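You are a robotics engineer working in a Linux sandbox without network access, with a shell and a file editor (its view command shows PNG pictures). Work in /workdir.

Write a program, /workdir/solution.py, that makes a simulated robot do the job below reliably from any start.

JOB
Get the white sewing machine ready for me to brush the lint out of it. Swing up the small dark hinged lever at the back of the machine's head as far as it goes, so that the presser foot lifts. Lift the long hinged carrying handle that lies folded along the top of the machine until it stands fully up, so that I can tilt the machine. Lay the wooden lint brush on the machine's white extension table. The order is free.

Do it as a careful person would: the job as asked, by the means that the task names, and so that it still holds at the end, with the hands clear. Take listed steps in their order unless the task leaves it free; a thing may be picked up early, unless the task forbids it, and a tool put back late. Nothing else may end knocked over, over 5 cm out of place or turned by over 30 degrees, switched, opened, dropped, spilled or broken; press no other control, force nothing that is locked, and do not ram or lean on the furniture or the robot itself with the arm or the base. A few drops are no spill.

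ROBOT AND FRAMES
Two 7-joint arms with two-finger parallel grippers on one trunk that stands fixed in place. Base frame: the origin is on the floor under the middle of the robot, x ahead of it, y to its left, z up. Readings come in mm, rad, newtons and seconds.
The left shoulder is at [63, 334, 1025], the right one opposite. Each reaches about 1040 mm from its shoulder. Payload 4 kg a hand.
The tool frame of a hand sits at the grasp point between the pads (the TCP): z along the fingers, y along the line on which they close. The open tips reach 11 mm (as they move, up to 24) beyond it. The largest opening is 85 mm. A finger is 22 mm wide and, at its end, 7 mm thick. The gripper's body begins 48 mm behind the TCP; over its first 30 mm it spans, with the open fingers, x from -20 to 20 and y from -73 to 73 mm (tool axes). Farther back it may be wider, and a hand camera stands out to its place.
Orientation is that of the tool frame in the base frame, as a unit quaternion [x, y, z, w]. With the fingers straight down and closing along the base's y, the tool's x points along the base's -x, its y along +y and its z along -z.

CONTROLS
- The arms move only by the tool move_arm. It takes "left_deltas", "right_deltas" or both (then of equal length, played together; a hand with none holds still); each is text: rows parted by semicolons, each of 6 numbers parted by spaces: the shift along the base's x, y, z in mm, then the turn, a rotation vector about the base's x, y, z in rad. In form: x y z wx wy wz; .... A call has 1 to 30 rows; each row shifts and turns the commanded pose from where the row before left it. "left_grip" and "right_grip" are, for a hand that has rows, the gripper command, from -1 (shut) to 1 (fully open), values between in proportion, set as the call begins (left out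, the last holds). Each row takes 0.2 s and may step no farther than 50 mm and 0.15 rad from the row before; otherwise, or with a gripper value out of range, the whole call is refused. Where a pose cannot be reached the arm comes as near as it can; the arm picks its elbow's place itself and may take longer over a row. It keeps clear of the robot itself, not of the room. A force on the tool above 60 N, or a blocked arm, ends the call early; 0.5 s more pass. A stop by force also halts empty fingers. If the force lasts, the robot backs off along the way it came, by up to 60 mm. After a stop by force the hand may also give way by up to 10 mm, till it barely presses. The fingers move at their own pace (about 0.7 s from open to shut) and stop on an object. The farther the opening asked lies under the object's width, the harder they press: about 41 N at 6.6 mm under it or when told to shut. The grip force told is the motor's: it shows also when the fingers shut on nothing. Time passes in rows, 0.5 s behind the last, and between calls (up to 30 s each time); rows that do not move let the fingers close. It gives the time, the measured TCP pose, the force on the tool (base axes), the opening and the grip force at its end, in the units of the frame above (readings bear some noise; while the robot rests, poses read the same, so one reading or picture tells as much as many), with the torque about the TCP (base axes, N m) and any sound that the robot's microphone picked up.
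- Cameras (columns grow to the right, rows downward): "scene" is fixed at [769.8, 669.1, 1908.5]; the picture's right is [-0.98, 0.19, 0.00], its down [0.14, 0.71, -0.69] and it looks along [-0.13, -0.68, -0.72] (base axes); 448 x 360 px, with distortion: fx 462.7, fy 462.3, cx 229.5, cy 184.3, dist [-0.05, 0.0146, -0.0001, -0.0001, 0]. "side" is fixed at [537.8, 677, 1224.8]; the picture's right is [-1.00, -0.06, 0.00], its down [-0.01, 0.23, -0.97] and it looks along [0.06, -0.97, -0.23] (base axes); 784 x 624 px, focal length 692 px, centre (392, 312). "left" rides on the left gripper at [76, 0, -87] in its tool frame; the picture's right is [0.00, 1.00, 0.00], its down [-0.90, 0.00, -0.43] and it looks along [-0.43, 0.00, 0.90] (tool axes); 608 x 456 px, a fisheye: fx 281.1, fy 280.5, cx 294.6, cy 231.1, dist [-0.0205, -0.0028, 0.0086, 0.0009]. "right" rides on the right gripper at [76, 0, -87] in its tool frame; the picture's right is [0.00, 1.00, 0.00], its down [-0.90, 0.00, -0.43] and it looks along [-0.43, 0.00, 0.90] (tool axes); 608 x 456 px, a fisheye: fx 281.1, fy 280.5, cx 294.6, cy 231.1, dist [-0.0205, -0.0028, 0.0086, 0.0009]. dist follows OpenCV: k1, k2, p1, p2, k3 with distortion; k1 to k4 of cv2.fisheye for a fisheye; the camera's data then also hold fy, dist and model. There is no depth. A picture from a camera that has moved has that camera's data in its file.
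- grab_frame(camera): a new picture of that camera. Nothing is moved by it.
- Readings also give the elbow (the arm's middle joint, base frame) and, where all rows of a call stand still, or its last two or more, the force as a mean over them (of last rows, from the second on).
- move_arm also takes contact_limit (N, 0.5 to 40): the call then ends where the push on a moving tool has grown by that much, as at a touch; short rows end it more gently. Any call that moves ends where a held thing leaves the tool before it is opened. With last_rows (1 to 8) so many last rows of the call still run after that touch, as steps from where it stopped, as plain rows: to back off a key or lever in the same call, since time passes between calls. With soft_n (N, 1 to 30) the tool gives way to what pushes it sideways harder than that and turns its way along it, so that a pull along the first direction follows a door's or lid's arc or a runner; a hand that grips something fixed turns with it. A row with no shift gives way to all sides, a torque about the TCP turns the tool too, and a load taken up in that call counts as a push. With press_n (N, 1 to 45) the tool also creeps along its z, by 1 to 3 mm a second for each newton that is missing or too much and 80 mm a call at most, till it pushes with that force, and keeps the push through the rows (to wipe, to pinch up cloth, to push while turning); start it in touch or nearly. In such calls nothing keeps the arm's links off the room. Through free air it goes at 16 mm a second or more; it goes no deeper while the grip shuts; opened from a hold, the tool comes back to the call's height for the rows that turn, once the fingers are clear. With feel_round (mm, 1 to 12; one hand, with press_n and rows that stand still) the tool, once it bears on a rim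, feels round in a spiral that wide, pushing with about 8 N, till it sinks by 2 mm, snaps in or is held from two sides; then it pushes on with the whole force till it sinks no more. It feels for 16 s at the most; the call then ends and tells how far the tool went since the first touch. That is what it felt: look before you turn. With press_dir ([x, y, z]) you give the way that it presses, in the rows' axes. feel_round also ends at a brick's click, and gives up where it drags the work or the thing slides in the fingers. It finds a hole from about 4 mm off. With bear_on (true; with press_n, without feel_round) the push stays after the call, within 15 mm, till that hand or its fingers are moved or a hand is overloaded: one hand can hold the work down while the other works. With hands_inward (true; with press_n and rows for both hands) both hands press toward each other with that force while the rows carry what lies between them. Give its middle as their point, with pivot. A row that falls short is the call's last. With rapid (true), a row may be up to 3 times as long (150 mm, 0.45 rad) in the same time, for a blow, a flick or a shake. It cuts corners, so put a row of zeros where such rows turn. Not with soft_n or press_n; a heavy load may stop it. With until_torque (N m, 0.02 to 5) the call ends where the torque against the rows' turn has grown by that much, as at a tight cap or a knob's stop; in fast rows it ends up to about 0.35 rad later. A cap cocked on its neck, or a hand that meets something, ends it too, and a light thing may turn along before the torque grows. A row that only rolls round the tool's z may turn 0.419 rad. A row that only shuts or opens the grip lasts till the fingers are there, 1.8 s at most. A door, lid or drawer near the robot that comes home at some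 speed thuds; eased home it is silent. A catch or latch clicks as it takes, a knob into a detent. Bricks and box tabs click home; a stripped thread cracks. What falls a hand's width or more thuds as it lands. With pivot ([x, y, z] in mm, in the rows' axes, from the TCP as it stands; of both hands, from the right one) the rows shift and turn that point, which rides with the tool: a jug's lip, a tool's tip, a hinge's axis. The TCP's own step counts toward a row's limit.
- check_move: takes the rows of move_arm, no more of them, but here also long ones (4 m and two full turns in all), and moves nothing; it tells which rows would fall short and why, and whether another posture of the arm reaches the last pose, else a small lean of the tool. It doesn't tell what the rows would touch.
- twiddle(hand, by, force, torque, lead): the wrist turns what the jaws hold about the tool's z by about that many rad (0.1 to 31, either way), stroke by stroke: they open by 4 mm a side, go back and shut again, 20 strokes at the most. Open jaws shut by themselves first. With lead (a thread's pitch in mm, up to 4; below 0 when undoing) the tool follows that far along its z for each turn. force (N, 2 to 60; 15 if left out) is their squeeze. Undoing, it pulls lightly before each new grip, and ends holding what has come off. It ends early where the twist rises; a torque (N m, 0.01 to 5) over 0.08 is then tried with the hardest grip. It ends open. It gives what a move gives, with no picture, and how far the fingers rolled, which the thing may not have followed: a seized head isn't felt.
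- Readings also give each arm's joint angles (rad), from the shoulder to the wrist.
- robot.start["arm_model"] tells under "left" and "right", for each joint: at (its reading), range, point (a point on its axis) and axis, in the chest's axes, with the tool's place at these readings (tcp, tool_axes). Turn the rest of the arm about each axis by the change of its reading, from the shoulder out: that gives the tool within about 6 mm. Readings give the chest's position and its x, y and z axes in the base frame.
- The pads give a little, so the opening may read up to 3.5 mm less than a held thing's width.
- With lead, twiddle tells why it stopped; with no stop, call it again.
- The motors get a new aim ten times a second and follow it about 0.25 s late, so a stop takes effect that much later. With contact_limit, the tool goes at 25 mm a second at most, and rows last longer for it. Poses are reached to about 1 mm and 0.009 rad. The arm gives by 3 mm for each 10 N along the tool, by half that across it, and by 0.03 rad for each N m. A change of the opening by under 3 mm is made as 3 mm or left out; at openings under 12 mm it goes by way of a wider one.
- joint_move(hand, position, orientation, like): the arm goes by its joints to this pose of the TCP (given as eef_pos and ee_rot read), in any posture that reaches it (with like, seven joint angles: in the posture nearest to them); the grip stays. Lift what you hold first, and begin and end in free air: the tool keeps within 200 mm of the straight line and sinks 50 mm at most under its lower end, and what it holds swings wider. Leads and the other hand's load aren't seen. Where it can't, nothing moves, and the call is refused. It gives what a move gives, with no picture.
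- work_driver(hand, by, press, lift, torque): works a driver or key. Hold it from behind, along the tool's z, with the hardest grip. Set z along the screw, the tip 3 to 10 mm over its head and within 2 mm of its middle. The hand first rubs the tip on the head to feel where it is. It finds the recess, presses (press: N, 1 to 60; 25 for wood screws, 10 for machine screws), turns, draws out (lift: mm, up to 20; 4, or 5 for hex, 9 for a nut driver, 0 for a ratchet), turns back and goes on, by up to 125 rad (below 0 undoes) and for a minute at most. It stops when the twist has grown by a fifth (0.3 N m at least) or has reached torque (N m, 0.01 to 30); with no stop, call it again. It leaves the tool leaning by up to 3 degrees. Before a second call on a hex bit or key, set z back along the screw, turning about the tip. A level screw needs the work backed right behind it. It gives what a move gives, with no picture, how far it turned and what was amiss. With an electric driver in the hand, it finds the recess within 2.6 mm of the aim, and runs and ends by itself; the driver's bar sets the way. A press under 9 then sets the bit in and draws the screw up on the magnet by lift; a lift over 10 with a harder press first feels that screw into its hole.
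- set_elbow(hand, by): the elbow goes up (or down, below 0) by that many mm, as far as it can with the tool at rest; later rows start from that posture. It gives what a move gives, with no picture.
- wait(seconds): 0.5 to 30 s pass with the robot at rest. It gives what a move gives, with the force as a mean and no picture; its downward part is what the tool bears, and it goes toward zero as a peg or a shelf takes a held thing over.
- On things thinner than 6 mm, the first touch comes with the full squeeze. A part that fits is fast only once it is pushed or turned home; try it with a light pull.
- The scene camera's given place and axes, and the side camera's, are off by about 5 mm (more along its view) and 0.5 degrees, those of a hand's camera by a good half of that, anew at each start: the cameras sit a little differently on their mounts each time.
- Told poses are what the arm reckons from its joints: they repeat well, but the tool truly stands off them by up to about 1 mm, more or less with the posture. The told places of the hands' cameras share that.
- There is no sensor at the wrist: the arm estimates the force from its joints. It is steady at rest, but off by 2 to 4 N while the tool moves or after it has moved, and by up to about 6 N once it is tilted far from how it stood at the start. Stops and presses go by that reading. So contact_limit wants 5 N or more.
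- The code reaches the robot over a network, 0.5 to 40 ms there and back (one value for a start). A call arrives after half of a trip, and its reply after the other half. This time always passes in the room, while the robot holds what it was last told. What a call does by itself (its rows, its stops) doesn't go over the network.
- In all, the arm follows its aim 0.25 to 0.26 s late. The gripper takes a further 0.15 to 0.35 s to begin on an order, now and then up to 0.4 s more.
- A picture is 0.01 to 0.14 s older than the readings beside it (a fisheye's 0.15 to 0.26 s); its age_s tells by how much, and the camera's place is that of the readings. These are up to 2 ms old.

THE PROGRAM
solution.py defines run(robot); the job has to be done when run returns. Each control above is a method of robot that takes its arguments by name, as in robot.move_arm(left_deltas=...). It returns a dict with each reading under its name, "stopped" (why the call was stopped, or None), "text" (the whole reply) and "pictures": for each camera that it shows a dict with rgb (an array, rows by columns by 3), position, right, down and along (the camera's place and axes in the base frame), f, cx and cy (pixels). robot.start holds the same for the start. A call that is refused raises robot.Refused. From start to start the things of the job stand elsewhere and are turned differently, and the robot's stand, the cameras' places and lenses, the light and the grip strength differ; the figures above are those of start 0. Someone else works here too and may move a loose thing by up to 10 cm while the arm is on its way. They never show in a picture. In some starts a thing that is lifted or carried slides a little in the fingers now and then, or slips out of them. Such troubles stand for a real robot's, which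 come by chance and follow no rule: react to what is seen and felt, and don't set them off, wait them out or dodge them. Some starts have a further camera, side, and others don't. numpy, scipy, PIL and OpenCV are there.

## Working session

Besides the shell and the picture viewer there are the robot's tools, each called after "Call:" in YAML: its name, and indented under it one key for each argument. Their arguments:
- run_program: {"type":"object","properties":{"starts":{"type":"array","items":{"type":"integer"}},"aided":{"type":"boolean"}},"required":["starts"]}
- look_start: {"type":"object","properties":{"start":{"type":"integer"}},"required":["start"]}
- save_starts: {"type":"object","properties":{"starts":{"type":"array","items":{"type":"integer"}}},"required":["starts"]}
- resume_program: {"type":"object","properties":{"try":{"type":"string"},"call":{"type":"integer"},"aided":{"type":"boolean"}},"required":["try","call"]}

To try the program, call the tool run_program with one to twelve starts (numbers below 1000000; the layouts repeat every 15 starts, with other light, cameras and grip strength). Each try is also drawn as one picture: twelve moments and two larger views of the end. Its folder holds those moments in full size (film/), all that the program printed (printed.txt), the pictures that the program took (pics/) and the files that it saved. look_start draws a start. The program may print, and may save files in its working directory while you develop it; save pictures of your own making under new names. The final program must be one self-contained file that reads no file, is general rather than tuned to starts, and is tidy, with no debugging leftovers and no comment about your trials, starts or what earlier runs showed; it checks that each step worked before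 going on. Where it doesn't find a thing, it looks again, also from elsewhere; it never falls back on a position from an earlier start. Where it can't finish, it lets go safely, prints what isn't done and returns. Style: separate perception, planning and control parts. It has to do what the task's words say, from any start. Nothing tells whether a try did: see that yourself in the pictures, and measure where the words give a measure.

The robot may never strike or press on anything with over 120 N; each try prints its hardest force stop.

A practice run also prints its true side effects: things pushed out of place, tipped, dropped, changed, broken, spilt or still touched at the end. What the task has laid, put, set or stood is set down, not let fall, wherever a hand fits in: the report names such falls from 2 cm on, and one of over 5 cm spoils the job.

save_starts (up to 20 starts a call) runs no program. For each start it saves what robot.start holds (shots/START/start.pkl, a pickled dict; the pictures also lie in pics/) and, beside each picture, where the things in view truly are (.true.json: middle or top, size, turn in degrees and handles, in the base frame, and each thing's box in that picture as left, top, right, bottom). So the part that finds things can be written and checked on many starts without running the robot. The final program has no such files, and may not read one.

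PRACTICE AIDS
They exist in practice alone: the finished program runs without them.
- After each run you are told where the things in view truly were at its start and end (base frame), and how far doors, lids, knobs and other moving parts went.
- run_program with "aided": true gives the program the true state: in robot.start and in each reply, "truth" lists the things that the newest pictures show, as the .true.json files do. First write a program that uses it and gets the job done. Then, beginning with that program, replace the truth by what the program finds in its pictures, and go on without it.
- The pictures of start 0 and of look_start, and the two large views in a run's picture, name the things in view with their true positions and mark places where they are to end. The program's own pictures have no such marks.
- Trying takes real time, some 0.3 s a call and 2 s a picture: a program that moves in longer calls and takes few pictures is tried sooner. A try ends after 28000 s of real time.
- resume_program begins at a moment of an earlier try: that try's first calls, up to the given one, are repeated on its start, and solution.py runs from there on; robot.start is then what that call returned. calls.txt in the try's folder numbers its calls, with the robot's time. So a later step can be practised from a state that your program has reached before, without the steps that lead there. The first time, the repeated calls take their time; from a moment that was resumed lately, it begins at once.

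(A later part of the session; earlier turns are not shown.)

View /workdir/v/a.jpg

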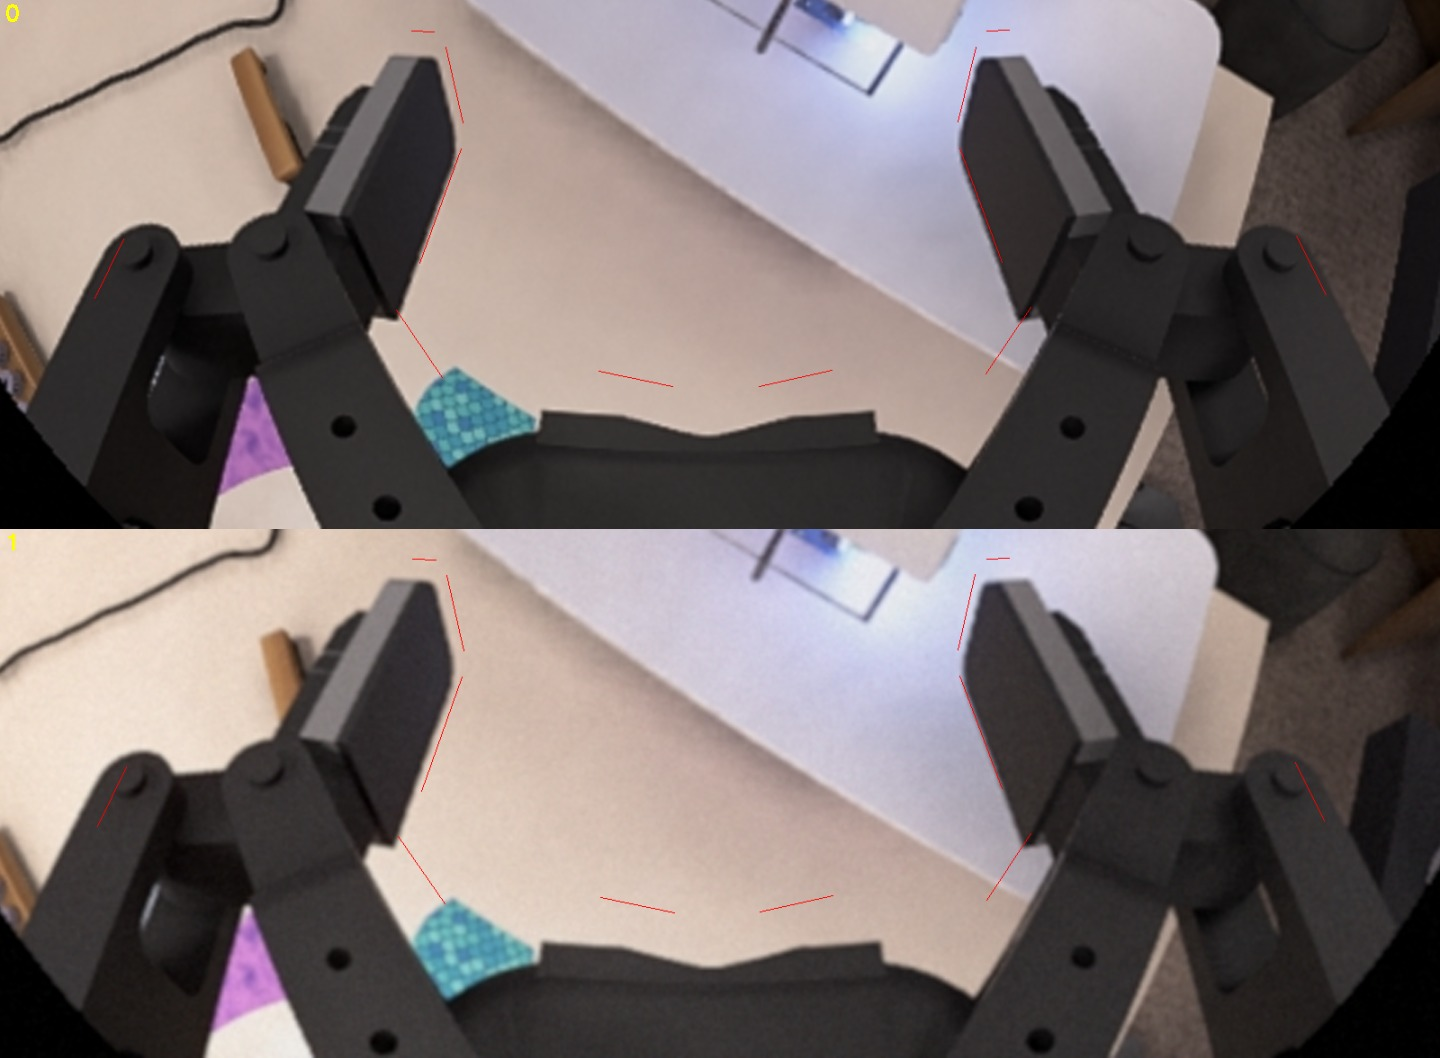

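```bash
cd /workdir && ls dev runs && wc -l dev/p*.py && cat dev/build.sh && cat dev/p1_model.py
```

```text
dev:
base.py
build.sh
cal.py
clean.py
data.py
e1.py
e2.py
e3.py
lg.sh
p1_model.py
p2_stub.py
p2a_view.py
p2b_machine.py
p2c_brush.py
p3_plan.py
p4_plan.py
p5_control.py
p8_cal.py
p9_debug.py
t1.py
t2.py
t3.py
t4.py
t5.py
t6.py
t6b.py
t7.py
t8.py
t9.py

runs:
002_start0
003_start0
004_start0
005_start1
005_start7
006_start10
006_start14
006_start3
006_start6
008_start106
008_start107
008_start109
008_start110
008_start113
008_start116
  163 dev/p1_model.py
   13 dev/p2_stub.py
  120 dev/p2a_view.py
  108 dev/p2b_machine.py
   67 dev/p2c_brush.py
  118 dev/p3_plan.py
  316 dev/p4_plan.py
  332 dev/p5_control.py
    6 dev/p8_cal.py
   38 dev/p9_debug.py
 1281 total
#!/bin/bash
cd /workdir
cat dev/p1_model.py dev/p2a_view.py dev/p2b_machine.py dev/p2c_brush.py dev/p3_plan.py dev/p4_plan.py dev/p5_control.py | grep -v DEBUG > dev/clean.py
cat dev/clean.py "$@" > solution.py
python -c "import solution"; rm -rf __pycache__
"""Get a sewing machine ready for cleaning: presser foot lever up, carrying handle up,
lint brush laid on the extension table.

Parts: shapes (what the things are like), perception (where they are), planning (how an arm
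gets there without touching anything else) and control (doing and checking each step).
Lengths are in mm, angles in rad unless a name or a call says degrees.
"""
from collections import namedtuple
from itertools import islice, product
from operator import itemgetter

import cv2
import numpy as np
from scipy.ndimage import map_coordinates
from scipy.optimize import least_squares
from scipy.spatial.transform import Rotation

# ======================================================================================
# Geometry
# ======================================================================================

X, Y, Z = np.eye(3)
HANDS = ("left", "right")
Pose = namedtuple("Pose", "point axes")


def unit(v):
    v = np.asarray(v, float)
    return v / np.linalg.norm(v, axis=-1, keepdims=True)


def turn(rotvec):
    return Rotation.from_rotvec(rotvec).as_matrix()


def turn_between(a, b):
    """Rotation vector that takes the axes a to the axes b."""
    return Rotation.from_matrix(b @ np.swapaxes(a, -1, -2)).as_rotvec()


def tool_axes(heading, dip, roll=0.0):
    """Fingers along a heading, dipped below level; the camera is on top at no roll (degrees)."""
    level = np.column_stack([Z, -Y, X])
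    return Rotation.from_euler("ZYX", [heading, dip, roll], degrees=True).as_matrix() @ level


def shifted(pose, by):
    return Pose(pose.point + by, pose.axes)


def backed(pose, distance):
    """The pose drawn back along the fingers."""
    return shifted(pose, -distance * pose.axes[:, 2])


def between(a, b, count):
    """So many poses on the straight way from a (left out) to b."""
    spin = turn_between(a.axes, b.axes)
    return [Pose(a.point + t * (b.point - a.point), turn(t * spin) @ a.axes)
            for t in np.arange(1, count + 1) / count]


# ======================================================================================
# Shapes
# ======================================================================================
# The machine's own frame: the origin is on the desk under the head's back, x runs from the
# head toward the handwheel, y points out of the back, z is up. Both hinges run along x.

LEVER_HINGE = np.array([-6.0, 6.0, 195.0])
LEVER_TRAVEL = np.radians(60)
LEVER_ROD = np.array([[-6.3, 15, 178.5], [-6, 17.5, 168], [-5.8, 19.5, 158], [-5.5, 24, 149.5],
                      [-5.2, 30, 142], [-5, 34, 134], [-5, 35.5, 126]])
LEVER_UNDERSIDE = np.array([-5.0, 29.5, 136.5])

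HANDLE_HINGE = np.array([194.0, 0.0, 272.0])
HANDLE_TRAVEL = np.radians(88)
BAR_MIDDLE = np.array([194.0, 52.0, 272.0])
BAR_HALF = np.array([109.0, 11.0, 9.0])

ANGLE_TOLERANCE = np.radians(4)

USUAL_DESK_HEIGHT = 750.0
TABLE_TOP = 80.0
TABLE_FREE_MIDDLE = np.array([-165.0, -40.0, TABLE_TOP])
TABLE_FREE_HALF = np.array([85.0, 130.0])

MACHINE_BOXES = np.array([
    [[-84, -108, 150], [30, 8, 296]],     # head
    [[-15, 0, 253], [19, 15, 293]],       # take-up cover
    [[30, -108, 192], [335, 8, 305]],     # arm
    [[62, 0, 238], [340, 32, 259]],       # ledge under the handle
    [[208, -130, 0], [390, 46, 256]],     # pillar and handwheel
    [[165, -5, 259], [290, 40, 313]],     # thread spool
    [[-254, -178, 0], [218, 96, 80]],     # extension table and bed
], float)
TABLE_BOX = MACHINE_BOXES[-1]

# Dark strips and spots on the white machine, from a to b. ends: how many of b and a are
# clear-cut ends; bulge: how far such an end stands out toward the viewer.
Mark = namedtuple("Mark", "a b radius ends bulge", defaults=(0, 0.0))

PARTS = ("body", "lever", "handle")
BODY_MARKS = (
    Mark([-7, 9, 200], [-7, 9, 212.6], 2.8, 1),             # the lever's slot
    Mark([-8.2, 8, 216], [-8.2, 8, 239], 1.2),              # seam above it
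    Mark([8.5, 14.5, 283], [8.5, 14.5, 261.7], 1.3, 1),     # take-up slot
    Mark([49.7, 8.5, 249.5], [49.7, 8.5, 255.5], 2.1, 2),   # screw beside the handle
    Mark([254, 45, 172.6], [254, 45, 178.4], 2, 2),         # screw in the pillar
    Mark([48.7, -50, 290.7], [48.7, -50, 296.6], 6),        # thread tension knob
    Mark([-58, -22, 79], [-58, 1, 79], 1.7),                # gap at the end of the bed
    Mark([50, 6, 79.7], [160, 6, 79.7], 1.4),               # seam along the bed
)
LEVER_MARKS = (
    Mark([-6.9, 18.3, 169], [-6.9, 19.8, 158.6], 2.1),
    Mark([-6.8, 20.9, 154], [-6.3, 30.1, 141], 2.4),
    Mark([-5.8, 32.3, 137], [-4.4, 37.2, 121.6], 2.6, 1),
)
HANDLE_MARKS = (Mark([86, 52, 271.5], [301, 52, 271.5], 9.7, 2, 7.5),)

# Points on its plain white faces: along lines over the table, the head and the arm.
PLAIN_POINTS = np.vstack([np.linspace(a, b, 8) for a, b in (
    ([-230, 65, 80], [-70, 65, 80]), ([40, 65, 80], [170, 65, 80]),
    ([-210, -130, 80], [-210, 30, 80]), ([-50, 8, 175], [-50, 8, 275]),
    ([-45, -50, 291], [-45, -5, 291]), ([90, -70, 297], [240, -70, 297]))])

BRUSH_LENGTH, BRUSH_WIDTH, BRUSH_HEIGHT = 110.0, 22.0, 26.0


def swung(points, hinge, angle):
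    """Points of a hinged part at this angle, in the machine's frame."""
    return (np.asarray(points) - hinge) @ turn(X * angle).T + hinge


class Machine:
    """Where the sewing machine stands, and how far its two hinged parts are raised."""

    def __init__(self, origin, yaw, lever=0.0, handle=0.0):
        self.origin, self.yaw = np.asarray(origin, float), float(yaw)
        self.axes = turn(Z * yaw)
        self.lever, self.handle = lever, handle

    def changed(self, x=0.0, y=0.0, z=0.0, yaw=0.0, lever=0.0, handle=0.0):
        return Machine(self.origin + [x, y, z], self.yaw + yaw,
                       self.lever + lever, self.handle + handle)

    @property
    def lever_is_up(self):
        return self.lever > LEVER_TRAVEL - ANGLE_TOLERANCE

    @property
    def handle_is_up(self):
        return self.handle > HANDLE_TRAVEL - ANGLE_TOLERANCE

    def to_base(self, points):
        return np.asarray(points) @ self.axes.T + self.origin

    def to_own(self, points):
        return (np.asarray(points) - self.origin) @ self.axes

    def pose(self, own):
        return Pose(self.to_base(own.point), self.axes @ own.axes)
```

```bash
cd /workdir && cat dev/p2a_view.py dev/p2b_machine.py
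```

```text
# ======================================================================================
# Perception
# ======================================================================================

class View:
    """One picture with its camera."""

    def __init__(self, picture):
        self.rgb = np.asarray(picture["rgb"], np.float32)
        self.position = np.array(picture["position"], float)
        self.axes = np.array([picture["right"], picture["down"], picture["along"]], float)
        self.focal = np.array([picture["f"], picture.get("fy", picture["f"])])
        self.centre = np.array([picture["cx"], picture["cy"]]) - 0.5
        self.fisheye = picture.get("model") == "fisheye"
        self.lens = np.array(picture.get("dist", np.zeros(5)), float)
        self._shades = {}

    def pixels(self, points):
        """Where base-frame points lie in the picture; far outside it if they cannot be seen."""
        x, y, z = np.moveaxis((points - self.position) @ self.axes.T, -1, 0)
        radius = np.maximum(np.hypot(x, y), 1e-9)
        angle = np.arctan2(radius, z)
        if self.fisheye:
            scale = angle * np.polyval([*self.lens[::-1], 1], angle ** 2) / radius
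            u, v = x * scale, y * scale
        else:
            k1, k2, p1, p2, k3 = self.lens
            x, y = x / np.maximum(z, 1), y / np.maximum(z, 1)
            r2 = x * x + y * y
            scale = np.polyval([k3, k2, k1, 1], r2)
            u = x * scale + 2 * p1 * x * y + p2 * (r2 + 2 * x * x)
            v = y * scale + 2 * p2 * x * y + p1 * (r2 + 2 * y * y)
        pixels = np.stack([u, v], -1) * self.focal + self.centre
        return np.where(angle[..., None] < 1.05, pixels, -1e4)

    def frames(self, pixels):
        return ((pixels > 3) & (pixels < np.array(self.rgb.shape[1::-1]) - 4)).all(-1)

    def shade(self, pixels, slack=0):
        """Log brightness of the darkest spot within slack pixels; its steps defy the exposure."""
        if slack not in self._shades:
            disc = cv2.getStructuringElement(cv2.MORPH_ELLIPSE, (2 * slack + 1,) * 2)
            grey = cv2.GaussianBlur(self.rgb.mean(2), (0, 0), 0.6)
            self._shades[slack] = np.log(cv2.erode(grey, disc) + 40)
        return map_coordinates(self._shades[slack], [pixels[..., 1], pixels[..., 0]],
                               order=1, mode="nearest")

    def colours(self, pixels):
        """Red, green and blue at the pixels; black outside the picture."""
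        return np.stack([map_coordinates(channel, [pixels[..., 1], pixels[..., 0]], order=1)
                         for channel in np.moveaxis(self.rgb, -1, 0)], -1)

    def pixel_size(self, points):
        return np.linalg.norm(points - self.position, axis=-1) / self.focal[0]


def level_grid(height, cell):
    """Points of a level plane over the robot's reach; columns run along x, rows along y."""
    x, y = np.meshgrid(np.arange(100, 1400, cell), np.arange(-1000, 1000, cell))
    return np.dstack([x, y, np.full(x.shape, height)])


# ----- matching dark marks

# Points on borders from dark to light: the way to the light side, and the dark side's half width.
Edges = namedtuple("Edges", "points outward depth")


def joined(parts):
    return Edges(*(np.concatenate(field) for field in zip(*parts)))


def mark_edges(mark, a, b, eye):
    """The borders of a mark whose ends lie at a and b, as they are seen from eye."""
    axis, count = unit(b - a), int(np.clip(np.linalg.norm(np.subtract(mark.b, mark.a)) / 5, 1, 8))
    middles = a + np.outer((np.arange(count) + 0.5) / count, b - a)
    side = unit(np.cross(axis, a - eye))
    ends = np.array([b, a])[:mark.ends] + mark.bulge * np.cross(axis, side)
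    points = np.vstack([middles + mark.radius * side, middles - mark.radius * side, ends])
    outward = np.vstack([side] * count + [-side] * count + [axis, -axis][:mark.ends])
    return Edges(points, outward, np.full(len(points), mark.radius))


def machine_edges(machine, eye, parts=PARTS):
    layout = {"body": (BODY_MARKS, np.zeros(3), 0.0),
              "lever": (LEVER_MARKS, LEVER_HINGE, machine.lever),
              "handle": (HANDLE_MARKS, HANDLE_HINGE, machine.handle)}
    return joined([mark_edges(mark, *machine.to_base(swung([mark.a, mark.b], hinge, angle)), eye)
                   for marks, hinge, angle in map(layout.get, parts) for mark in marks])


def contrast(view, edges, slack):
    """How well the picture shows edges, give or take slack pixels, from -1 to 1. Takes batches."""
    size = view.pixel_size(edges.points)[..., None]
    light = view.pixels(edges.points + edges.outward * size * (2 * slack + 1))
    dark = view.pixels(edges.points - edges.outward * np.minimum(size, edges.depth[:, None]))
    step = np.clip((view.shade(light, slack) - view.shade(dark, slack)) / 0.3, -1, 1)
    return (step * (view.frames(light) & view.frames(dark))).mean(-1)


def snap(view, edges, reach):
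    """The nearest clear step to lighter for each edge: its pixel, its normal, and if it is there."""
    pixels = view.pixels(edges.points)
    normals = unit(view.pixels(edges.points + 0.2 * edges.outward) - pixels + 1e-9)
    offsets = np.arange(-reach, reach + 0.01, 0.125)
    lines = pixels[:, None] + offsets[:, None] * normals[:, None]
    lighter, darker = (np.exp(view.shade(lines + way * normals[:, None])) for way in (0.5, -0.5))
    rise = (lighter - darker) / lighter.max(1, keepdims=True)
    best = (rise * np.exp(-0.5 * (offsets / reach) ** 2)).argmax(1)
    rows = np.arange(len(best))
    found = view.frames(pixels) & (np.abs(offsets[best]) < reach) & (rise[rows, best] > 0.035)
    return lines[rows, best], normals, found


def agreement(view, edges):
    """The share of the edges in the picture's frame that show just where they should."""
    framed = view.frames(view.pixels(edges.points))
    return snap(view, edges, 2.0)[2].sum() / max(framed.sum(), 10)


# ----- the machine

def best_placing(machine, view, parts, span, step, slack):
    """The machine shifted within span, and turned a little, to where its marks show best."""
    shifts = np.array(list(product(*(np.arange(-half, half + 0.1, step) for half in span))))
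    options = []
    for twist in np.arange(-2, 3) * step / 200:
        edges = machine_edges(machine.changed(yaw=twist), view.position, parts)
        scores = contrast(view, edges._replace(points=edges.points + shifts[:, None]), slack)
        options.append((scores.max(), machine.changed(*shifts[scores.argmax()], yaw=twist)))
    return max(options, key=itemgetter(0))[1]


def best_angle(machine, view, part, travel):
    """The machine with this hinged part at the angle at which it shows best."""
    options = [machine.changed(**{part: angle - getattr(machine, part)})
               for angle in np.linspace(0, travel, 60)]
    return max(options, key=lambda m: contrast(view, machine_edges(m, view.position, [part]), 1))


def fitted(machine, view, **spreads):
    """The machine with its marks drawn onto the picture's edges, changed by about the spreads."""
    def changed(values):
        return machine.changed(**{name: value * spread
                                  for value, (name, spread) in zip(values, spreads.items())})

    def misfit(values, reach, targets, normals, found):
        pixels = view.pixels(machine_edges(changed(values), view.position).points)
        across = ((pixels - targets) * normals).sum(1)[found]
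        return np.append(across / np.hypot(1, 3 * across / reach), values)

    best = np.zeros(len(spreads))
    for reach in (4.0, 3.0, 2.0):
        matches = snap(view, machine_edges(changed(best), view.position), reach)
        best = least_squares(misfit, best, max_nfev=12, args=(reach, *matches)).x
    return changed(best)


def likeness(machine, view, *parts):
    return agreement(view, machine_edges(machine, view.position, parts))


def whiteness(machine, view):
    """The share of the machine's plain faces that looks plain, bright and no warmer than white."""
    pixels = view.pixels(machine.to_base(PLAIN_POINTS))
    red, _, blue = view.colours(pixels).T
    plain = view.shade(pixels) - view.shade(pixels, 2) < 0.15
    bright = blue > 0.45 * np.percentile(view.rgb, 95)
    return np.mean(view.frames(pixels) & plain & bright & (red < 1.3 * blue))


def dark_bars(view, height):
    """Middle and yaw of the few things at this height that look most like the handle's bar."""
    def darkness(points, yaw, alongs):
        axis = turn(Z * yaw) @ X
        side = unit(np.cross(axis, points - view.position))[:, None]
        line = points[:, None] + np.outer(alongs, axis)
        shades = [view.shade(view.pixels(line + aside * side)) for aside in (-15, 15, -4, 4)]
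        return np.clip(np.minimum(*shades[:2]) - np.maximum(*shades[2:]), 0, 0.6).mean(1)

    points = level_grid(height, 4.0)
    points = points[view.frames(view.pixels(points))]
    yaws = np.radians(np.arange(0, 180, 3))
    points = points[np.max([darkness(points, yaw, [0]) for yaw in yaws[::15]], axis=0) > 0.3]
    scores = np.array([darkness(points, yaw, np.linspace(-100, 100, 9)) for yaw in yaws])
    for _ in range(4):
        if scores.max(initial=0) > 0.25:
            row, column = np.unravel_index(scores.argmax(), scores.shape)
            yield points[column], yaws[row]
            scores[:, np.linalg.norm(points - points[column], axis=1) < 100] = 0


def find_machine(view):
    """The machine's rough place from any view of its back, found by the dark bar; or None."""
    options, parts = [], ("body", "handle")
    for handle in (0.0, HANDLE_TRAVEL):
        bar = swung(BAR_MIDDLE, HANDLE_HINGE, handle)
        for (middle, yaw), flip in product(dark_bars(view, USUAL_DESK_HEIGHT + bar[2]), (0, np.pi)):
            machine = Machine(middle - turn(Z * (yaw - flip)) @ bar, yaw - flip, handle=handle)
            if machine.to_own(view.position)[1] > 0:
                machine = best_placing(machine, view, parts, (18, 18, 0), 2.0, 1)
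                machine = fitted(machine, view, x=8, y=8, yaw=0.04)
                score = min(contrast(view, machine_edges(machine, view.position, [part]), 1)
                            for part in parts)
                options.append((score * whiteness(machine, view), machine))
    DEBUG[:] = options
    score, machine = max(options, key=itemgetter(0), default=(0, None))
    return machine if score > 0.3 else None


def read_machine(machine, view):
    """The machine's place and both angles from a close view of its back; or None."""
    machine = best_placing(machine, view, ["body"], (48, 48, 24), 6.0, 3)
    machine = best_placing(machine, view, ["body"], (10, 10, 10), 2.0, 1)
    machine = best_angle(machine, view, "lever", LEVER_TRAVEL)
    machine = best_angle(machine, view, "handle", HANDLE_TRAVEL)
    machine = fitted(machine, view, x=8, y=8, z=8, yaw=0.04, lever=0.2, handle=0.2)
    DEBUG[:] = [likeness(machine, view, part) for part in PARTS]
    return machine if min(likeness(machine, view, part) for part in PARTS) > 0.6 else None


def still_stands(machine, view):
    """Whether a view from very close shows the machine where it is believed to be."""
    machine = best_placing(machine, view, PARTS, (6, 6, 6), 1.5, 1)
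    DEBUG[:] = [likeness(machine, view, *PARTS)]
    return likeness(machine, view, *PARTS) > 0.45
```

```bash
cd /workdir && cat dev/p2c_brush.py dev/p3_plan.py
```

```text
# ----- the brush

# foot: the point of the surface under its middle.
Brush = namedtuple("Brush", "foot yaw")


def bar_fit(points, eye):
    """Middle and yaw of a patch of level points, and how far its size is from the brush's."""
    middle = points.mean(0)
    axes = np.linalg.svd(points - middle, full_matrices=False)[2][:2]
    along, across = axes @ (points - middle).T
    sides_in_view = 0.4 * BRUSH_HEIGHT * np.abs(axes @ (middle - eye) / (middle - eye)[2])
    length, width = np.sqrt(12) * np.array([along.std(), across.std()]) - sides_in_view
    misfit = abs(length - BRUSH_LENGTH) / 19 + max(width - BRUSH_WIDTH, 0) / 17
    return (middle + axes[0] * (along.min() + along.max()) / 2,
            np.arctan2(axes[0, 1], axes[0, 0]), max(misfit, sides_in_view.max() / 30))


def wooden_bars(view, surface, cell=2.0):
    """Brush-sized bars of wood that lie free on a paler level surface, each with a merit."""
    points = level_grid(surface + 0.8 * BRUSH_HEIGHT, cell)
    pixels = view.pixels(points)
    red, green, blue = np.moveaxis(view.colours(pixels) + 8, -1, 0)
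    warmth, hue = np.log(red / blue), (green - blue) / np.maximum(red - blue, 1)
    brown = (hue > 0.25) & (hue < 0.7) & (red > 55)
    for level in np.arange(0.35, 0.7, 0.08):
        _, labels, stats, _ = cv2.connectedComponentsWithStats(np.uint8(brown & (warmth > level)))
        areas = stats[:, cv2.CC_STAT_AREA] * cell ** 2 / (BRUSH_LENGTH * BRUSH_WIDTH)
        for label in np.flatnonzero((areas > 0.35) & (areas < 2.5)):
            blob = labels == label
            middle, yaw, misfit = bar_fit(points[blob], view.position)
            distance = cv2.distanceTransform(np.uint8(~blob), cv2.DIST_L2, 3) * cell
            ring = (distance > 8) & (distance < 16)
            standing_out = np.median(warmth[blob]) - np.percentile(warmth[ring], 88)
            if (misfit < 1 and standing_out > 0.3 and view.frames(pixels[ring]).all()
                    and np.median(green[ring]) > 1.1 * np.median(green[blob])):
                DEBUG.append((middle,np.array([misfit,standing_out,np.median(hue[blob]),np.median(green[ring])/np.median(green[blob])])))
                yield standing_out - 0.2 * misfit, Brush(np.append(middle[:2], surface), yaw)


def find_brush(machine, view):
    """The brush, on the desk or on the extension table; or None."""
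    eye, (low, high) = machine.to_own(view.position), TABLE_BOX
    options = []
    for level in (0.0, TABLE_TOP):
        for merit, brush in wooden_bars(view, machine.origin[2] + level):
            back = machine.to_own(brush.foot) + 0.8 * BRUSH_HEIGHT * Z
            sight = [back - BRUSH_HEIGHT * Z] if level else np.linspace(back, eye, 200)
            meets_table = ((sight > low) & (sight < high)).all(1).any()
            if meets_table != bool(level): DEBUG.pop()
            if meets_table == bool(level):
                options.append((merit, brush))
    return max(options, key=itemgetter(0), default=(0, None))[1]


def same_place(brush, other):
    return (other is not None and np.linalg.norm(other.foot - brush.foot) < 10
            and abs(np.sin(other.yaw - brush.yaw)) < 0.15)


def lies_on_table(machine, brush):
    """Whether the whole brush lies on the free part of the extension table."""
    half = turn(Z * brush.yaw) @ X * BRUSH_LENGTH / 2
    off = np.abs(machine.to_own([brush.foot - half, brush.foot + half]) - TABLE_FREE_MIDDLE)
    return bool((off < [*TABLE_FREE_HALF, 10]).all())


# ======================================================================================
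# Planning
# ======================================================================================

SHUT, FULL_OPENING = 0.0, 85.0


def finger_reach(opening):
    """How far the tips stand beyond the TCP: their linkage moves them out as they shut."""
    return np.sqrt(57.0 ** 2 - (opening / 2 - 5.2) ** 2) - 32.0


def hand_balls(opening):
    """Balls (x, y, z, radius; tool frame) that cover the two pads, and the rest of the hand."""
    half, tip, shut = opening / 2, finger_reach(opening), 1 - opening / FULL_OPENING
    joint = np.array([half + 25.5, tip - 51])
    knuckle = np.array([62 - 7 * shut ** 2, -87 + 24 * shut])
    pads, rest = [], []
    for sx, sy in product((-1, 1), repeat=2):
        pads += [(7 * sx, sy * (half + 4), tip - back, 5) for back in (4, 16, 28)]
        rest.append((12 * sx, sy * (half + 8), tip - 45, 8))
        rest += [(8 * sx, sy * y, z, 8) for y, z in np.linspace(joint, knuckle, 4)]
    rest += [(0, 0, -70, 24), (84, 0, -104, 26), (52, 0, -118, 14), (-42, 0, -103, 28)]
    rest += [(58, y, -153, 28) for y in (-25, 25)]
    rest += [(0, 0, z, 42) for z in np.linspace(-112, -275, 6)]
    return np.array(pads, float), np.array(rest, float)


def placed(balls, points, axes):
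    """Balls of the tool frame at each of several tool poses."""
    middles = points[:, None] + balls[:, :3] @ np.swapaxes(axes, 1, 2)
    return np.dstack([middles, np.broadcast_to(balls[:, 3], middles.shape[:2])])


class Arm:
    """Kinematics of one arm. Postures come in batches, as rows of seven joint angles."""

    TURN_WEIGHT = 300.0

    def __init__(self, start, hand):
        model = start["arm_model"][hand]
        chest_axes, chest = np.array(start["chest axes"]), np.array(start["chest position"])
        self.zero = np.array(model["at"])
        self.low, self.high = np.array(model["range"]).T
        self.joints = np.array(model["point"]) @ chest_axes + chest
        self.joint_axes = unit(np.array(model["axis"]) @ chest_axes)
        self.tcp = np.array(model["tcp"]) @ chest_axes + chest
        self.tool = Rotation.from_matrix((np.array(model["tool_axes"]) @ chest_axes).T).as_matrix()
        self.shoulder = self.joints[1]

    def chain(self, postures):
        """Joint points, joint axes, TCP and tool axes of each posture."""
        axes, shift = np.tile(np.eye(3), (len(postures), 1, 1)), np.zeros((len(postures), 3))
        joints, joint_axes = [], []
        for point, axis, angles in zip(self.joints, self.joint_axes, (postures - self.zero).T):
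            joints.append(axes @ point + shift)
            joint_axes.append(axes @ axis)
            axes = axes @ turn(np.outer(angles, axis))
            shift = joints[-1] - axes @ point
        return (np.stack(joints, 1), np.stack(joint_axes, 1),
                axes @ self.tcp + shift, axes @ self.tool)

    def pose(self, posture):
        _, _, points, axes = self.chain(posture[None])
        return Pose(points[0], axes[0])

    def track(self, postures, points, axes, rounds):
        """Least joint motion to the tool poses, as the robot's own rows do it; and the miss."""
        for left in range(rounds, -1, -1):
            joints, joint_axes, tcp, tool = self.chain(postures)
            error = np.hstack([(points - tcp) / self.TURN_WEIGHT, turn_between(tool, axes)])
            if not left:
                return postures, np.linalg.norm(error, axis=1) * self.TURN_WEIGHT
            sweep = np.cross(joint_axes, tcp[:, None] - joints) / self.TURN_WEIGHT
            slope = np.dstack([sweep, joint_axes])
            normal = np.swapaxes(slope, 1, 2) @ slope + 1e-3 * np.eye(6)
            step = (slope @ np.linalg.solve(normal, error[..., None]))[..., 0]
            postures = postures + step / np.maximum(1, 2 * np.abs(step).max(1, keepdims=True))

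    def seeds(self, pose):
        """Elbow-up guesses for a pose, with the elbow and the wrist set in several ways."""
        wrist = pose.point - pose.axes[:, 2] * np.linalg.norm(self.tcp - self.joints[5])
        dx, dy, _ = wrist - self.shoulder
        swing = np.arctan2(dy, dx) * np.sign(self.joint_axes[0, 2])
        return np.array([[swing + lean, 0.7, 0.0, 1.3, roll, bend, 0.0] for lean, (roll, bend)
                         in product((-0.6, 0.0, 0.6), ((0.8, 1.2), (-0.8, 1.2),
                                                       (0.8, -1.2), (-0.8, -1.2)))])

    def slack(self, postures):
        """How far the joint nearest to an end of its range is from that end."""
        return np.minimum(postures - self.low, self.high - postures).min(-1)

    def balls(self, postures, opening):
        """Balls over the pads, the rest of the hand and the arm's links, for each posture."""
        joints, _, points, axes = self.chain(postures)
        middles = np.concatenate([np.linspace(joints[:, 1], joints[:, 3], 8, axis=1)[:, 1:],
                                  np.linspace(joints[:, 3], joints[:, 5], 8, axis=1)[:, 1:]], 1)
        radii = np.concatenate([np.full(7, 62.0), np.linspace(60, 50, 7)])
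        links = np.dstack([middles, np.broadcast_to(radii, middles.shape[:2])])
        pads, rest = hand_balls(opening)
        return placed(pads, points, axes), placed(rest, points, axes), links


def gap_to_boxes(middles, radii, boxes):
    outside = np.maximum(boxes[:, 0] - middles[..., None, :], middles[..., None, :] - boxes[:, 1])
    distance = np.linalg.norm(np.maximum(outside, 0), axis=-1) + np.minimum(outside.max(-1), 0)
    return (distance.min(-1) - radii).min(-1)


def gap_to_balls(balls, others):
    distance = np.linalg.norm(balls[..., None, :3] - others[:, :3], axis=-1) - others[:, 3]
    return (distance.min(-1) - balls[..., 3]).min(-1)


def string_of_balls(a, b, count, radius):
    return np.column_stack([np.linspace(a, b, count), np.full(count, radius)])
```

```bash
cd /workdir && cat dev/p4_plan.py
```

```text
class Room:
    """What one arm has to keep off: the desk, the machine and the rest of the robot."""

    def __init__(self, machine, robot_balls, worked=None):
        self.machine = machine
        parts = {"lever": self._lever_balls(machine.lever),
                 "handle": self._handle_balls(machine.handle)}
        own = np.vstack([balls for name, balls in parts.items() if name != worked])
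        own[:, :3] = machine.to_base(own[:, :3])
        self.balls = np.vstack([own, robot_balls])

    @staticmethod
    def _lever_balls(angle):
        rod = swung(LEVER_ROD, LEVER_HINGE, angle)
        return string_of_balls(rod[0], rod[-1], 5, 7)

    @staticmethod
    def _handle_balls(angle):
        middle, half = swung(BAR_MIDDLE, HANDLE_HINGE, angle), X * (BAR_HALF[0] + 10)
        return string_of_balls(middle - half, middle + half, 12, 15)

    def gap(self, balls, clutter=0.0):
        """Least free space round each set of balls, with clutter so high on the desk."""
        own = self.machine.to_own(balls[..., :3])
        return np.min([gap_to_boxes(own, balls[..., 3], MACHINE_BOXES),
                       gap_to_balls(balls, self.balls),
                       (own[..., 2] - balls[..., 3]).min(-1) - clutter], axis=0)


# A stroke is the tool's way through one step: a dict of named legs in their order. The arm
# travels by its joints to the first pose, and goes from there on straight lines.
Leg = namedtuple("Leg", "poses opening")
Plan = namedtuple("Plan", "hand posture stroke")

STAND_OFF = 100.0
SHORT_OF_STOP = 0.14
HANDLE_FORK = 46.0
HANDLE_PLAY = HANDLE_FORK / 2 - BAR_HALF[2]
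RELEASE_OPENING = 50.0
TIP_CLEARANCE = 5.0


def viewpoints(machine, places):
    for point, heading, dip in places:
        pose = machine.pose(Pose(np.array(point, float), tool_axes(heading, dip)))
        yield {"ready": Leg([pose], FULL_OPENING)}


def survey_strokes(machine):
    """Places behind the head from which a hand's camera sees the lever and the handle."""
    return viewpoints(machine, (([-60, 165, 350], -55, 28), ([-130, 130, 360], -35, 30),
                                ([-60, 120, 380], -45, 38), ([-90, 200, 320], -55, 20)))


def lookout_strokes(machine):
    """Places from which a hand's camera sees the desk behind the machine, and the table."""
    return viewpoints(machine, (([30, 250, 220], 0, 45), ([-170, 130, 260], -45, 65),
                                ([150, 220, 220], 30, 50), ([-50, 330, 220], 0, 70)))


def lever_strokes(machine):
    """One open finger slips in behind the lever, and the edge of its pad lifts it."""
    for (heading, dip, roll), side in product(((30, 20, 15), (40, 20, 15), (25, 15, 30)), (1, -1)):
        axes = tool_axes(-90 + side * (90 - heading), dip, side * roll)
        edge = axes @ [11, side * FULL_OPENING / 2, finger_reach(FULL_OPENING) - 17]
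        arc = [machine.pose(Pose(swung(LEVER_UNDERSIDE, LEVER_HINGE, angle) - edge, axes))
               for angle in np.append(np.linspace(0, LEVER_TRAVEL - SHORT_OF_STOP, 8),
                                      LEVER_TRAVEL + SHORT_OF_STOP)]
        behind = shifted(arc[0], 14 * side * arc[0].axes[:, 1] - 8 * Z)
        under = shifted(arc[-2], -10 * Z)
        yield {"ready": Leg([backed(behind, STAND_OFF)], FULL_OPENING),
               "enter": Leg([behind], FULL_OPENING),
               "swing": Leg(arc[:-1], FULL_OPENING),
               "seat": Leg(arc[-1:], FULL_OPENING),
               "leave": Leg([under, backed(under, STAND_OFF)], FULL_OPENING)}


def handle_strokes(machine):
    """The fingers fork the bar loosely and turn with it; the lower pad does the lifting."""
    for heading, side in product((40, 55, 30, 75), (1, -1)):
        axes = tool_axes(-90 + side * (90 - heading), 0, -90 * side)
        tips = BAR_MIDDLE - 55 * side * X - heading / 20 * Y
        tcp = tips - finger_reach(HANDLE_FORK) * axes[:, 2]

        def fork(angle, lift):
            return machine.pose(Pose(swung(tcp + lift * Z, HANDLE_HINGE, angle),
                                     turn(X * angle) @ axes))

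        nearly_up = HANDLE_TRAVEL - SHORT_OF_STOP
        first = min(machine.handle, nearly_up)
        around, free = fork(first, 0), fork(HANDLE_TRAVEL, 0)
        yield {"ready": Leg([backed(around, STAND_OFF)], FULL_OPENING),
               "enter": Leg([around], HANDLE_FORK),
               "swing": Leg([fork(angle, HANDLE_PLAY)
                             for angle in np.linspace(first, nearly_up, 15)], HANDLE_FORK),
               "seat": Leg([fork(HANDLE_TRAVEL, HANDLE_PLAY + 12)], HANDLE_FORK),
               "leave": Leg([free, backed(free, STAND_OFF)], HANDLE_FORK)}


Grip = namedtuple("Grip", "cost heading dip lean along opening")


def brush_grips(brush):
    """Ways to pinch the brush across its back. Steep, square and central ones cost least."""
    for way, skew, dip, lean, along, opening in product(
            (0, 180), (0, -15, 15, -30, 30, -45, 45), (80, 65, 52, 42, 35, 30),
            (0, -20, 20, -35, 35), (0, -15, -30), (FULL_OPENING, 55.0)):
        if abs(skew) <= 15 or opening == FULL_OPENING:
            cost = ((80 - dip) / 5 + abs(skew) / 2 + abs(lean) / 1.2 + abs(along) / 3
                    + (FULL_OPENING - opening) / 6)
            yield Grip(cost, np.degrees(brush.yaw) + way + skew, dip, lean, along, opening)


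def gripping(grip, foot, heading, lean):
    """Tool pose whose pads pinch a thing that lies at foot, just clear of the surface."""
    lengthwise = tool_axes(heading, 0)[:, 2]
    axes = turn(lengthwise * np.radians(lean)) @ tool_axes(heading, grip.dip)
    corners = [[sx * 11, sy * (opening / 2 + 7), finger_reach(opening)] for sx, sy, opening
               in product((-1, 1), (-1, 1), np.linspace(BRUSH_WIDTH, grip.opening, 4))]
    height = TIP_CLEARANCE - (np.array(corners) @ axes[2]).min()
    pinched = foot + 0.7 * BRUSH_HEIGHT * Z
    return Pose(pinched + axes[:, 2] * (height - 0.7 * BRUSH_HEIGHT) / axes[2, 2], axes)


def way_up(pose):
    """From a grip on a lying thing to just over it, and on to where the camera sees all of it."""
    return [shifted(backed(pose, 25), 30 * Z), shifted(backed(pose, 85), 65 * Z)]


def pick_legs(brush, grip):
    lengthwise = np.array([np.cos(brush.yaw), np.sin(brush.yaw), 0])
    lengthwise *= np.sign(lengthwise @ tool_axes(grip.heading, 0)[:, 2])
    grasp = gripping(grip, brush.foot + grip.along * lengthwise, grip.heading, grip.lean)
    near, ready = way_up(grasp)
    return {"ready": Leg([ready], FULL_OPENING),
            "near": Leg([near], grip.opening),
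            "grasp": Leg([grasp], grip.opening)}


def place_legs(machine, grip, spot, heading):
    foot = machine.to_base(spot) + grip.along * tool_axes(heading, 0)[:, 2]
    down = gripping(grip, foot, heading, grip.lean)
    return {"cross": Leg([shifted(down, 18 * Z)], SHUT),
            "lower": Leg([down], SHUT),
            "leave": Leg(way_up(down), RELEASE_OPENING)}


def carry_legs(machine, grasp, over):
    """Low over the desk up to the table's rim, and only there up to the table's height."""
    start, end = machine.to_own(grasp.point), machine.to_own(over.point)
    if start[2] > TABLE_TOP:
        return {"lift": Leg([shifted(grasp, 18 * Z)], SHUT)}
    beside = np.array([end[0], TABLE_BOX[1, 1] + 105, start[2] + 35])
    return {"lift": Leg([shifted(grasp, 35 * Z)], SHUT),
            "carry": Leg([Pose(machine.to_base(beside), over.axes)], SHUT),
            "rise": Leg([Pose(machine.to_base([*beside[:2], end[2] + 12]), over.axes)], SHUT)}


class Planner:
    """Chooses the hand, the stroke and the arm's posture, and finds free ways between postures."""

    WRIST_RANGE = (270.0, 728.0)
    JOINT_SLACK = 0.1
    HAND_GAP = 7.0
    LINK_GAP = 15.0
    TRAVEL_GAP = 45.0
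    CLUTTER = 30.0

    def __init__(self, start):
        self.arms = {hand: Arm(start, hand) for hand in HANDS}
        self.random = np.random.default_rng(0)

    def parked(self, hand):
        """The arm folded up in front of its own shoulder, turned a little outward."""
        arm = self.arms[hand]
        outward = 0.35 * np.sign(arm.shoulder[1] * arm.joint_axes[0, 2])
        return np.array([outward, -0.3, 0.0, 1.7, 0.0, 1.0, 0.0])

    def room(self, hand, machine, worked=None, other_posture=None):
        other = other_hand(hand)
        posture = self.parked(other) if other_posture is None else other_posture
        balls = [part[0] for part in self.arms[other].balls(posture[None], FULL_OPENING)]
        balls.append(string_of_balls(self.arms[other].shoulder - 280 * Z,
                                     self.arms[other].shoulder, 5, 60))
        balls.append(string_of_balls([-20, 0, 750], [-20, 0, 1600], 15, 60))
        return Room(machine, np.vstack(balls), worked)

    def stretch(self, hand, legs):
        """Least and greatest distance from the shoulder to the wrist along the legs."""
        arm = self.arms[hand]
        length = np.linalg.norm(arm.tcp - arm.joints[5])
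        spans = [np.linalg.norm(backed(pose, length).point - arm.shoulder)
                 for leg in legs.values() for pose in leg.poses]
        return min(spans), max(spans)

    def in_reach(self, hand, legs):
        least, most = self.stretch(hand, legs)
        return self.WRIST_RANGE[0] < least and most < self.WRIST_RANGE[1]

    @staticmethod
    def samples(legs):
        """Close-set poses along the legs, each with its opening."""
        last = None
        for leg in legs.values():
            for pose in leg.poses:
                steps = [pose] if last is None else between(last, pose, step_count(last, pose, 25, 0.15))
                yield from ((step, leg.opening) for step in steps)
                last = pose

    def hand_is_clear(self, room, legs):
        """The pads may come close to things; the rest of the hand has to keep a gap."""
        for pose, opening in self.samples(legs):
            pads, rest = (room.gap(placed(balls, pose.point[None], pose.axes[None]))[0]
                          for balls in hand_balls(opening))
            if pads < 0 or rest < self.HAND_GAP:
                return False
        return True

    def plans(self, hand, room, stroke, now):
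        """Postures from which the arm can follow the whole stroke, the handiest first."""
        arm, samples = self.arms[hand], list(self.samples(stroke))
        first = samples[0][0]
        starts, _ = arm.track(np.vstack([now, arm.seeds(first)]), *first, rounds=25)
        starts = (starts + np.pi) % (2 * np.pi) - np.pi
        postures, slack, gap = starts, np.full(len(starts), 0.5), np.full(len(starts), 80.0)
        for pose, opening in samples:
            moved, miss = arm.track(postures, *pose, rounds=3)
            slack = np.minimum(slack, arm.slack(moved))
            gap = np.minimum(gap, room.gap(arm.balls(moved, opening)[2], self.CLUTTER))
            good = ((miss < 1.5) & (np.abs(moved - postures).max(1) < 0.7)
                    & (slack > self.JOINT_SLACK) & (gap > self.LINK_GAP))
            if not good.any():
                return []
            starts, postures, slack, gap = starts[good], moved[good], slack[good], gap[good]
        cost = np.linalg.norm(starts - now, axis=1) - 3 * slack - gap / 40
        return [Plan(hand, starts[i], stroke) for i in np.argsort(cost)[:2]]

    def machine_plans(self, machine, strokes, worked, postures, hands):
        """Plans for strokes at the machine; hands are tried in the order given."""
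        for stroke, hand in product(strokes, hands):
            room = self.room(hand, machine, worked)
            if self.in_reach(hand, stroke) and self.hand_is_clear(room, stroke):
                yield from self.plans(hand, room, stroke, postures[hand])

    def brush_plans(self, machine, brush, postures, hands):
        """Plans that pick the brush up and lay it on the free part of the extension table."""
        options = []
        rooms = {hand: self.room(hand, machine) for hand in hands}
        tools = {hand: self.arms[hand].pose(postures[hand]) for hand in hands}
        for grip in brush_grips(brush):
            pick = pick_legs(brush, grip)
            ready = pick["ready"].poses[0]
            for hand in (hand for hand in hands if self.in_reach(hand, pick)):
                strain = max(0, self.stretch(hand, pick)[1] - 680) / 8
                way = np.linalg.norm(ready.point - tools[hand].point)
                spin = np.linalg.norm(turn_between(tools[hand].axes, ready.axes))
                options.append((grip.cost + strain + min(way / 60, 4) + 3 * spin, hand, grip, pick))
        for _, hand, grip, pick in sorted(options, key=lambda option: option[0]):
            room, now = rooms[hand], postures[hand]
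            if self.hand_is_clear(room, pick) and self.plans(hand, room, pick, now):
                for stroke in self._deliveries(machine, hand, room, grip, pick):
                    yield from self.plans(hand, room, stroke, now)

    def _deliveries(self, machine, hand, room, grip, pick):
        """Whole strokes for one pick. The hand turns as little as it can against the arm."""
        grasp, shoulder = pick["grasp"].poses[0], self.arms[hand].shoulder
        picked_at = grip.heading - bearing(grasp.point - shoulder)
        picked_at = np.clip((picked_at + 180) % 360 - 180, -120, 120)
        for rimward, extra in product((15, 60), (0, -25, 25, -50, 50, -80, 80, -120, 120)):
            spot = TABLE_FREE_MIDDLE + rimward * Y
            heading = bearing(machine.to_base(spot) - shoulder) + picked_at + extra
            place = place_legs(machine, grip, spot, heading)
            stroke = {**pick, **carry_legs(machine, grasp, place["cross"].poses[0]), **place}
            if self.in_reach(hand, stroke) and self.hand_is_clear(room, stroke):
                yield stroke

    def route(self, hand, room, start, goal):
        """Postures that lead from start to goal through free air, or None."""
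        arm = self.arms[hand]

        def gaps(postures):
            return room.gap(np.concatenate(arm.balls(postures, FULL_OPENING), 1), self.CLUTTER)

        end_gaps = gaps(np.array([start, goal])) - 3

        def is_free(stops):
            way = np.vstack([np.linspace(a, b, 2 + int(np.abs(b - a).max() / 0.04))
                             for a, b in zip(stops, stops[1:])])
            from_ends = np.abs(way[:, None] - [start, goal]).max(-1)
            needed = np.minimum((end_gaps + 40 * from_ends).min(1), self.TRAVEL_GAP)
            return (gaps(way) >= needed).all()

        if is_free([start, goal]):
            return [goal]
        for spread in np.linspace(0.1, 0.9, 150):
            via = start + self.random.uniform(0.2, 0.8) * (goal - start)
            via += self.random.normal(0, spread, 7)
            if arm.slack(via) > self.JOINT_SLACK and is_free([start, via, goal]):
                return [via, goal]
        return None


def other_hand(hand):
    return HANDS[1 - HANDS.index(hand)]


def bearing(direction):
    return np.degrees(np.arctan2(direction[1], direction[0]))


def step_count(a, b, longest, widest):
    """Steps from pose a to pose b, none longer or turning wider than given."""
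    return int(np.ceil(max(np.linalg.norm(b.point - a.point) / longest,
                           np.linalg.norm(turn_between(a.axes, b.axes)) / widest, 1e-6)))
```

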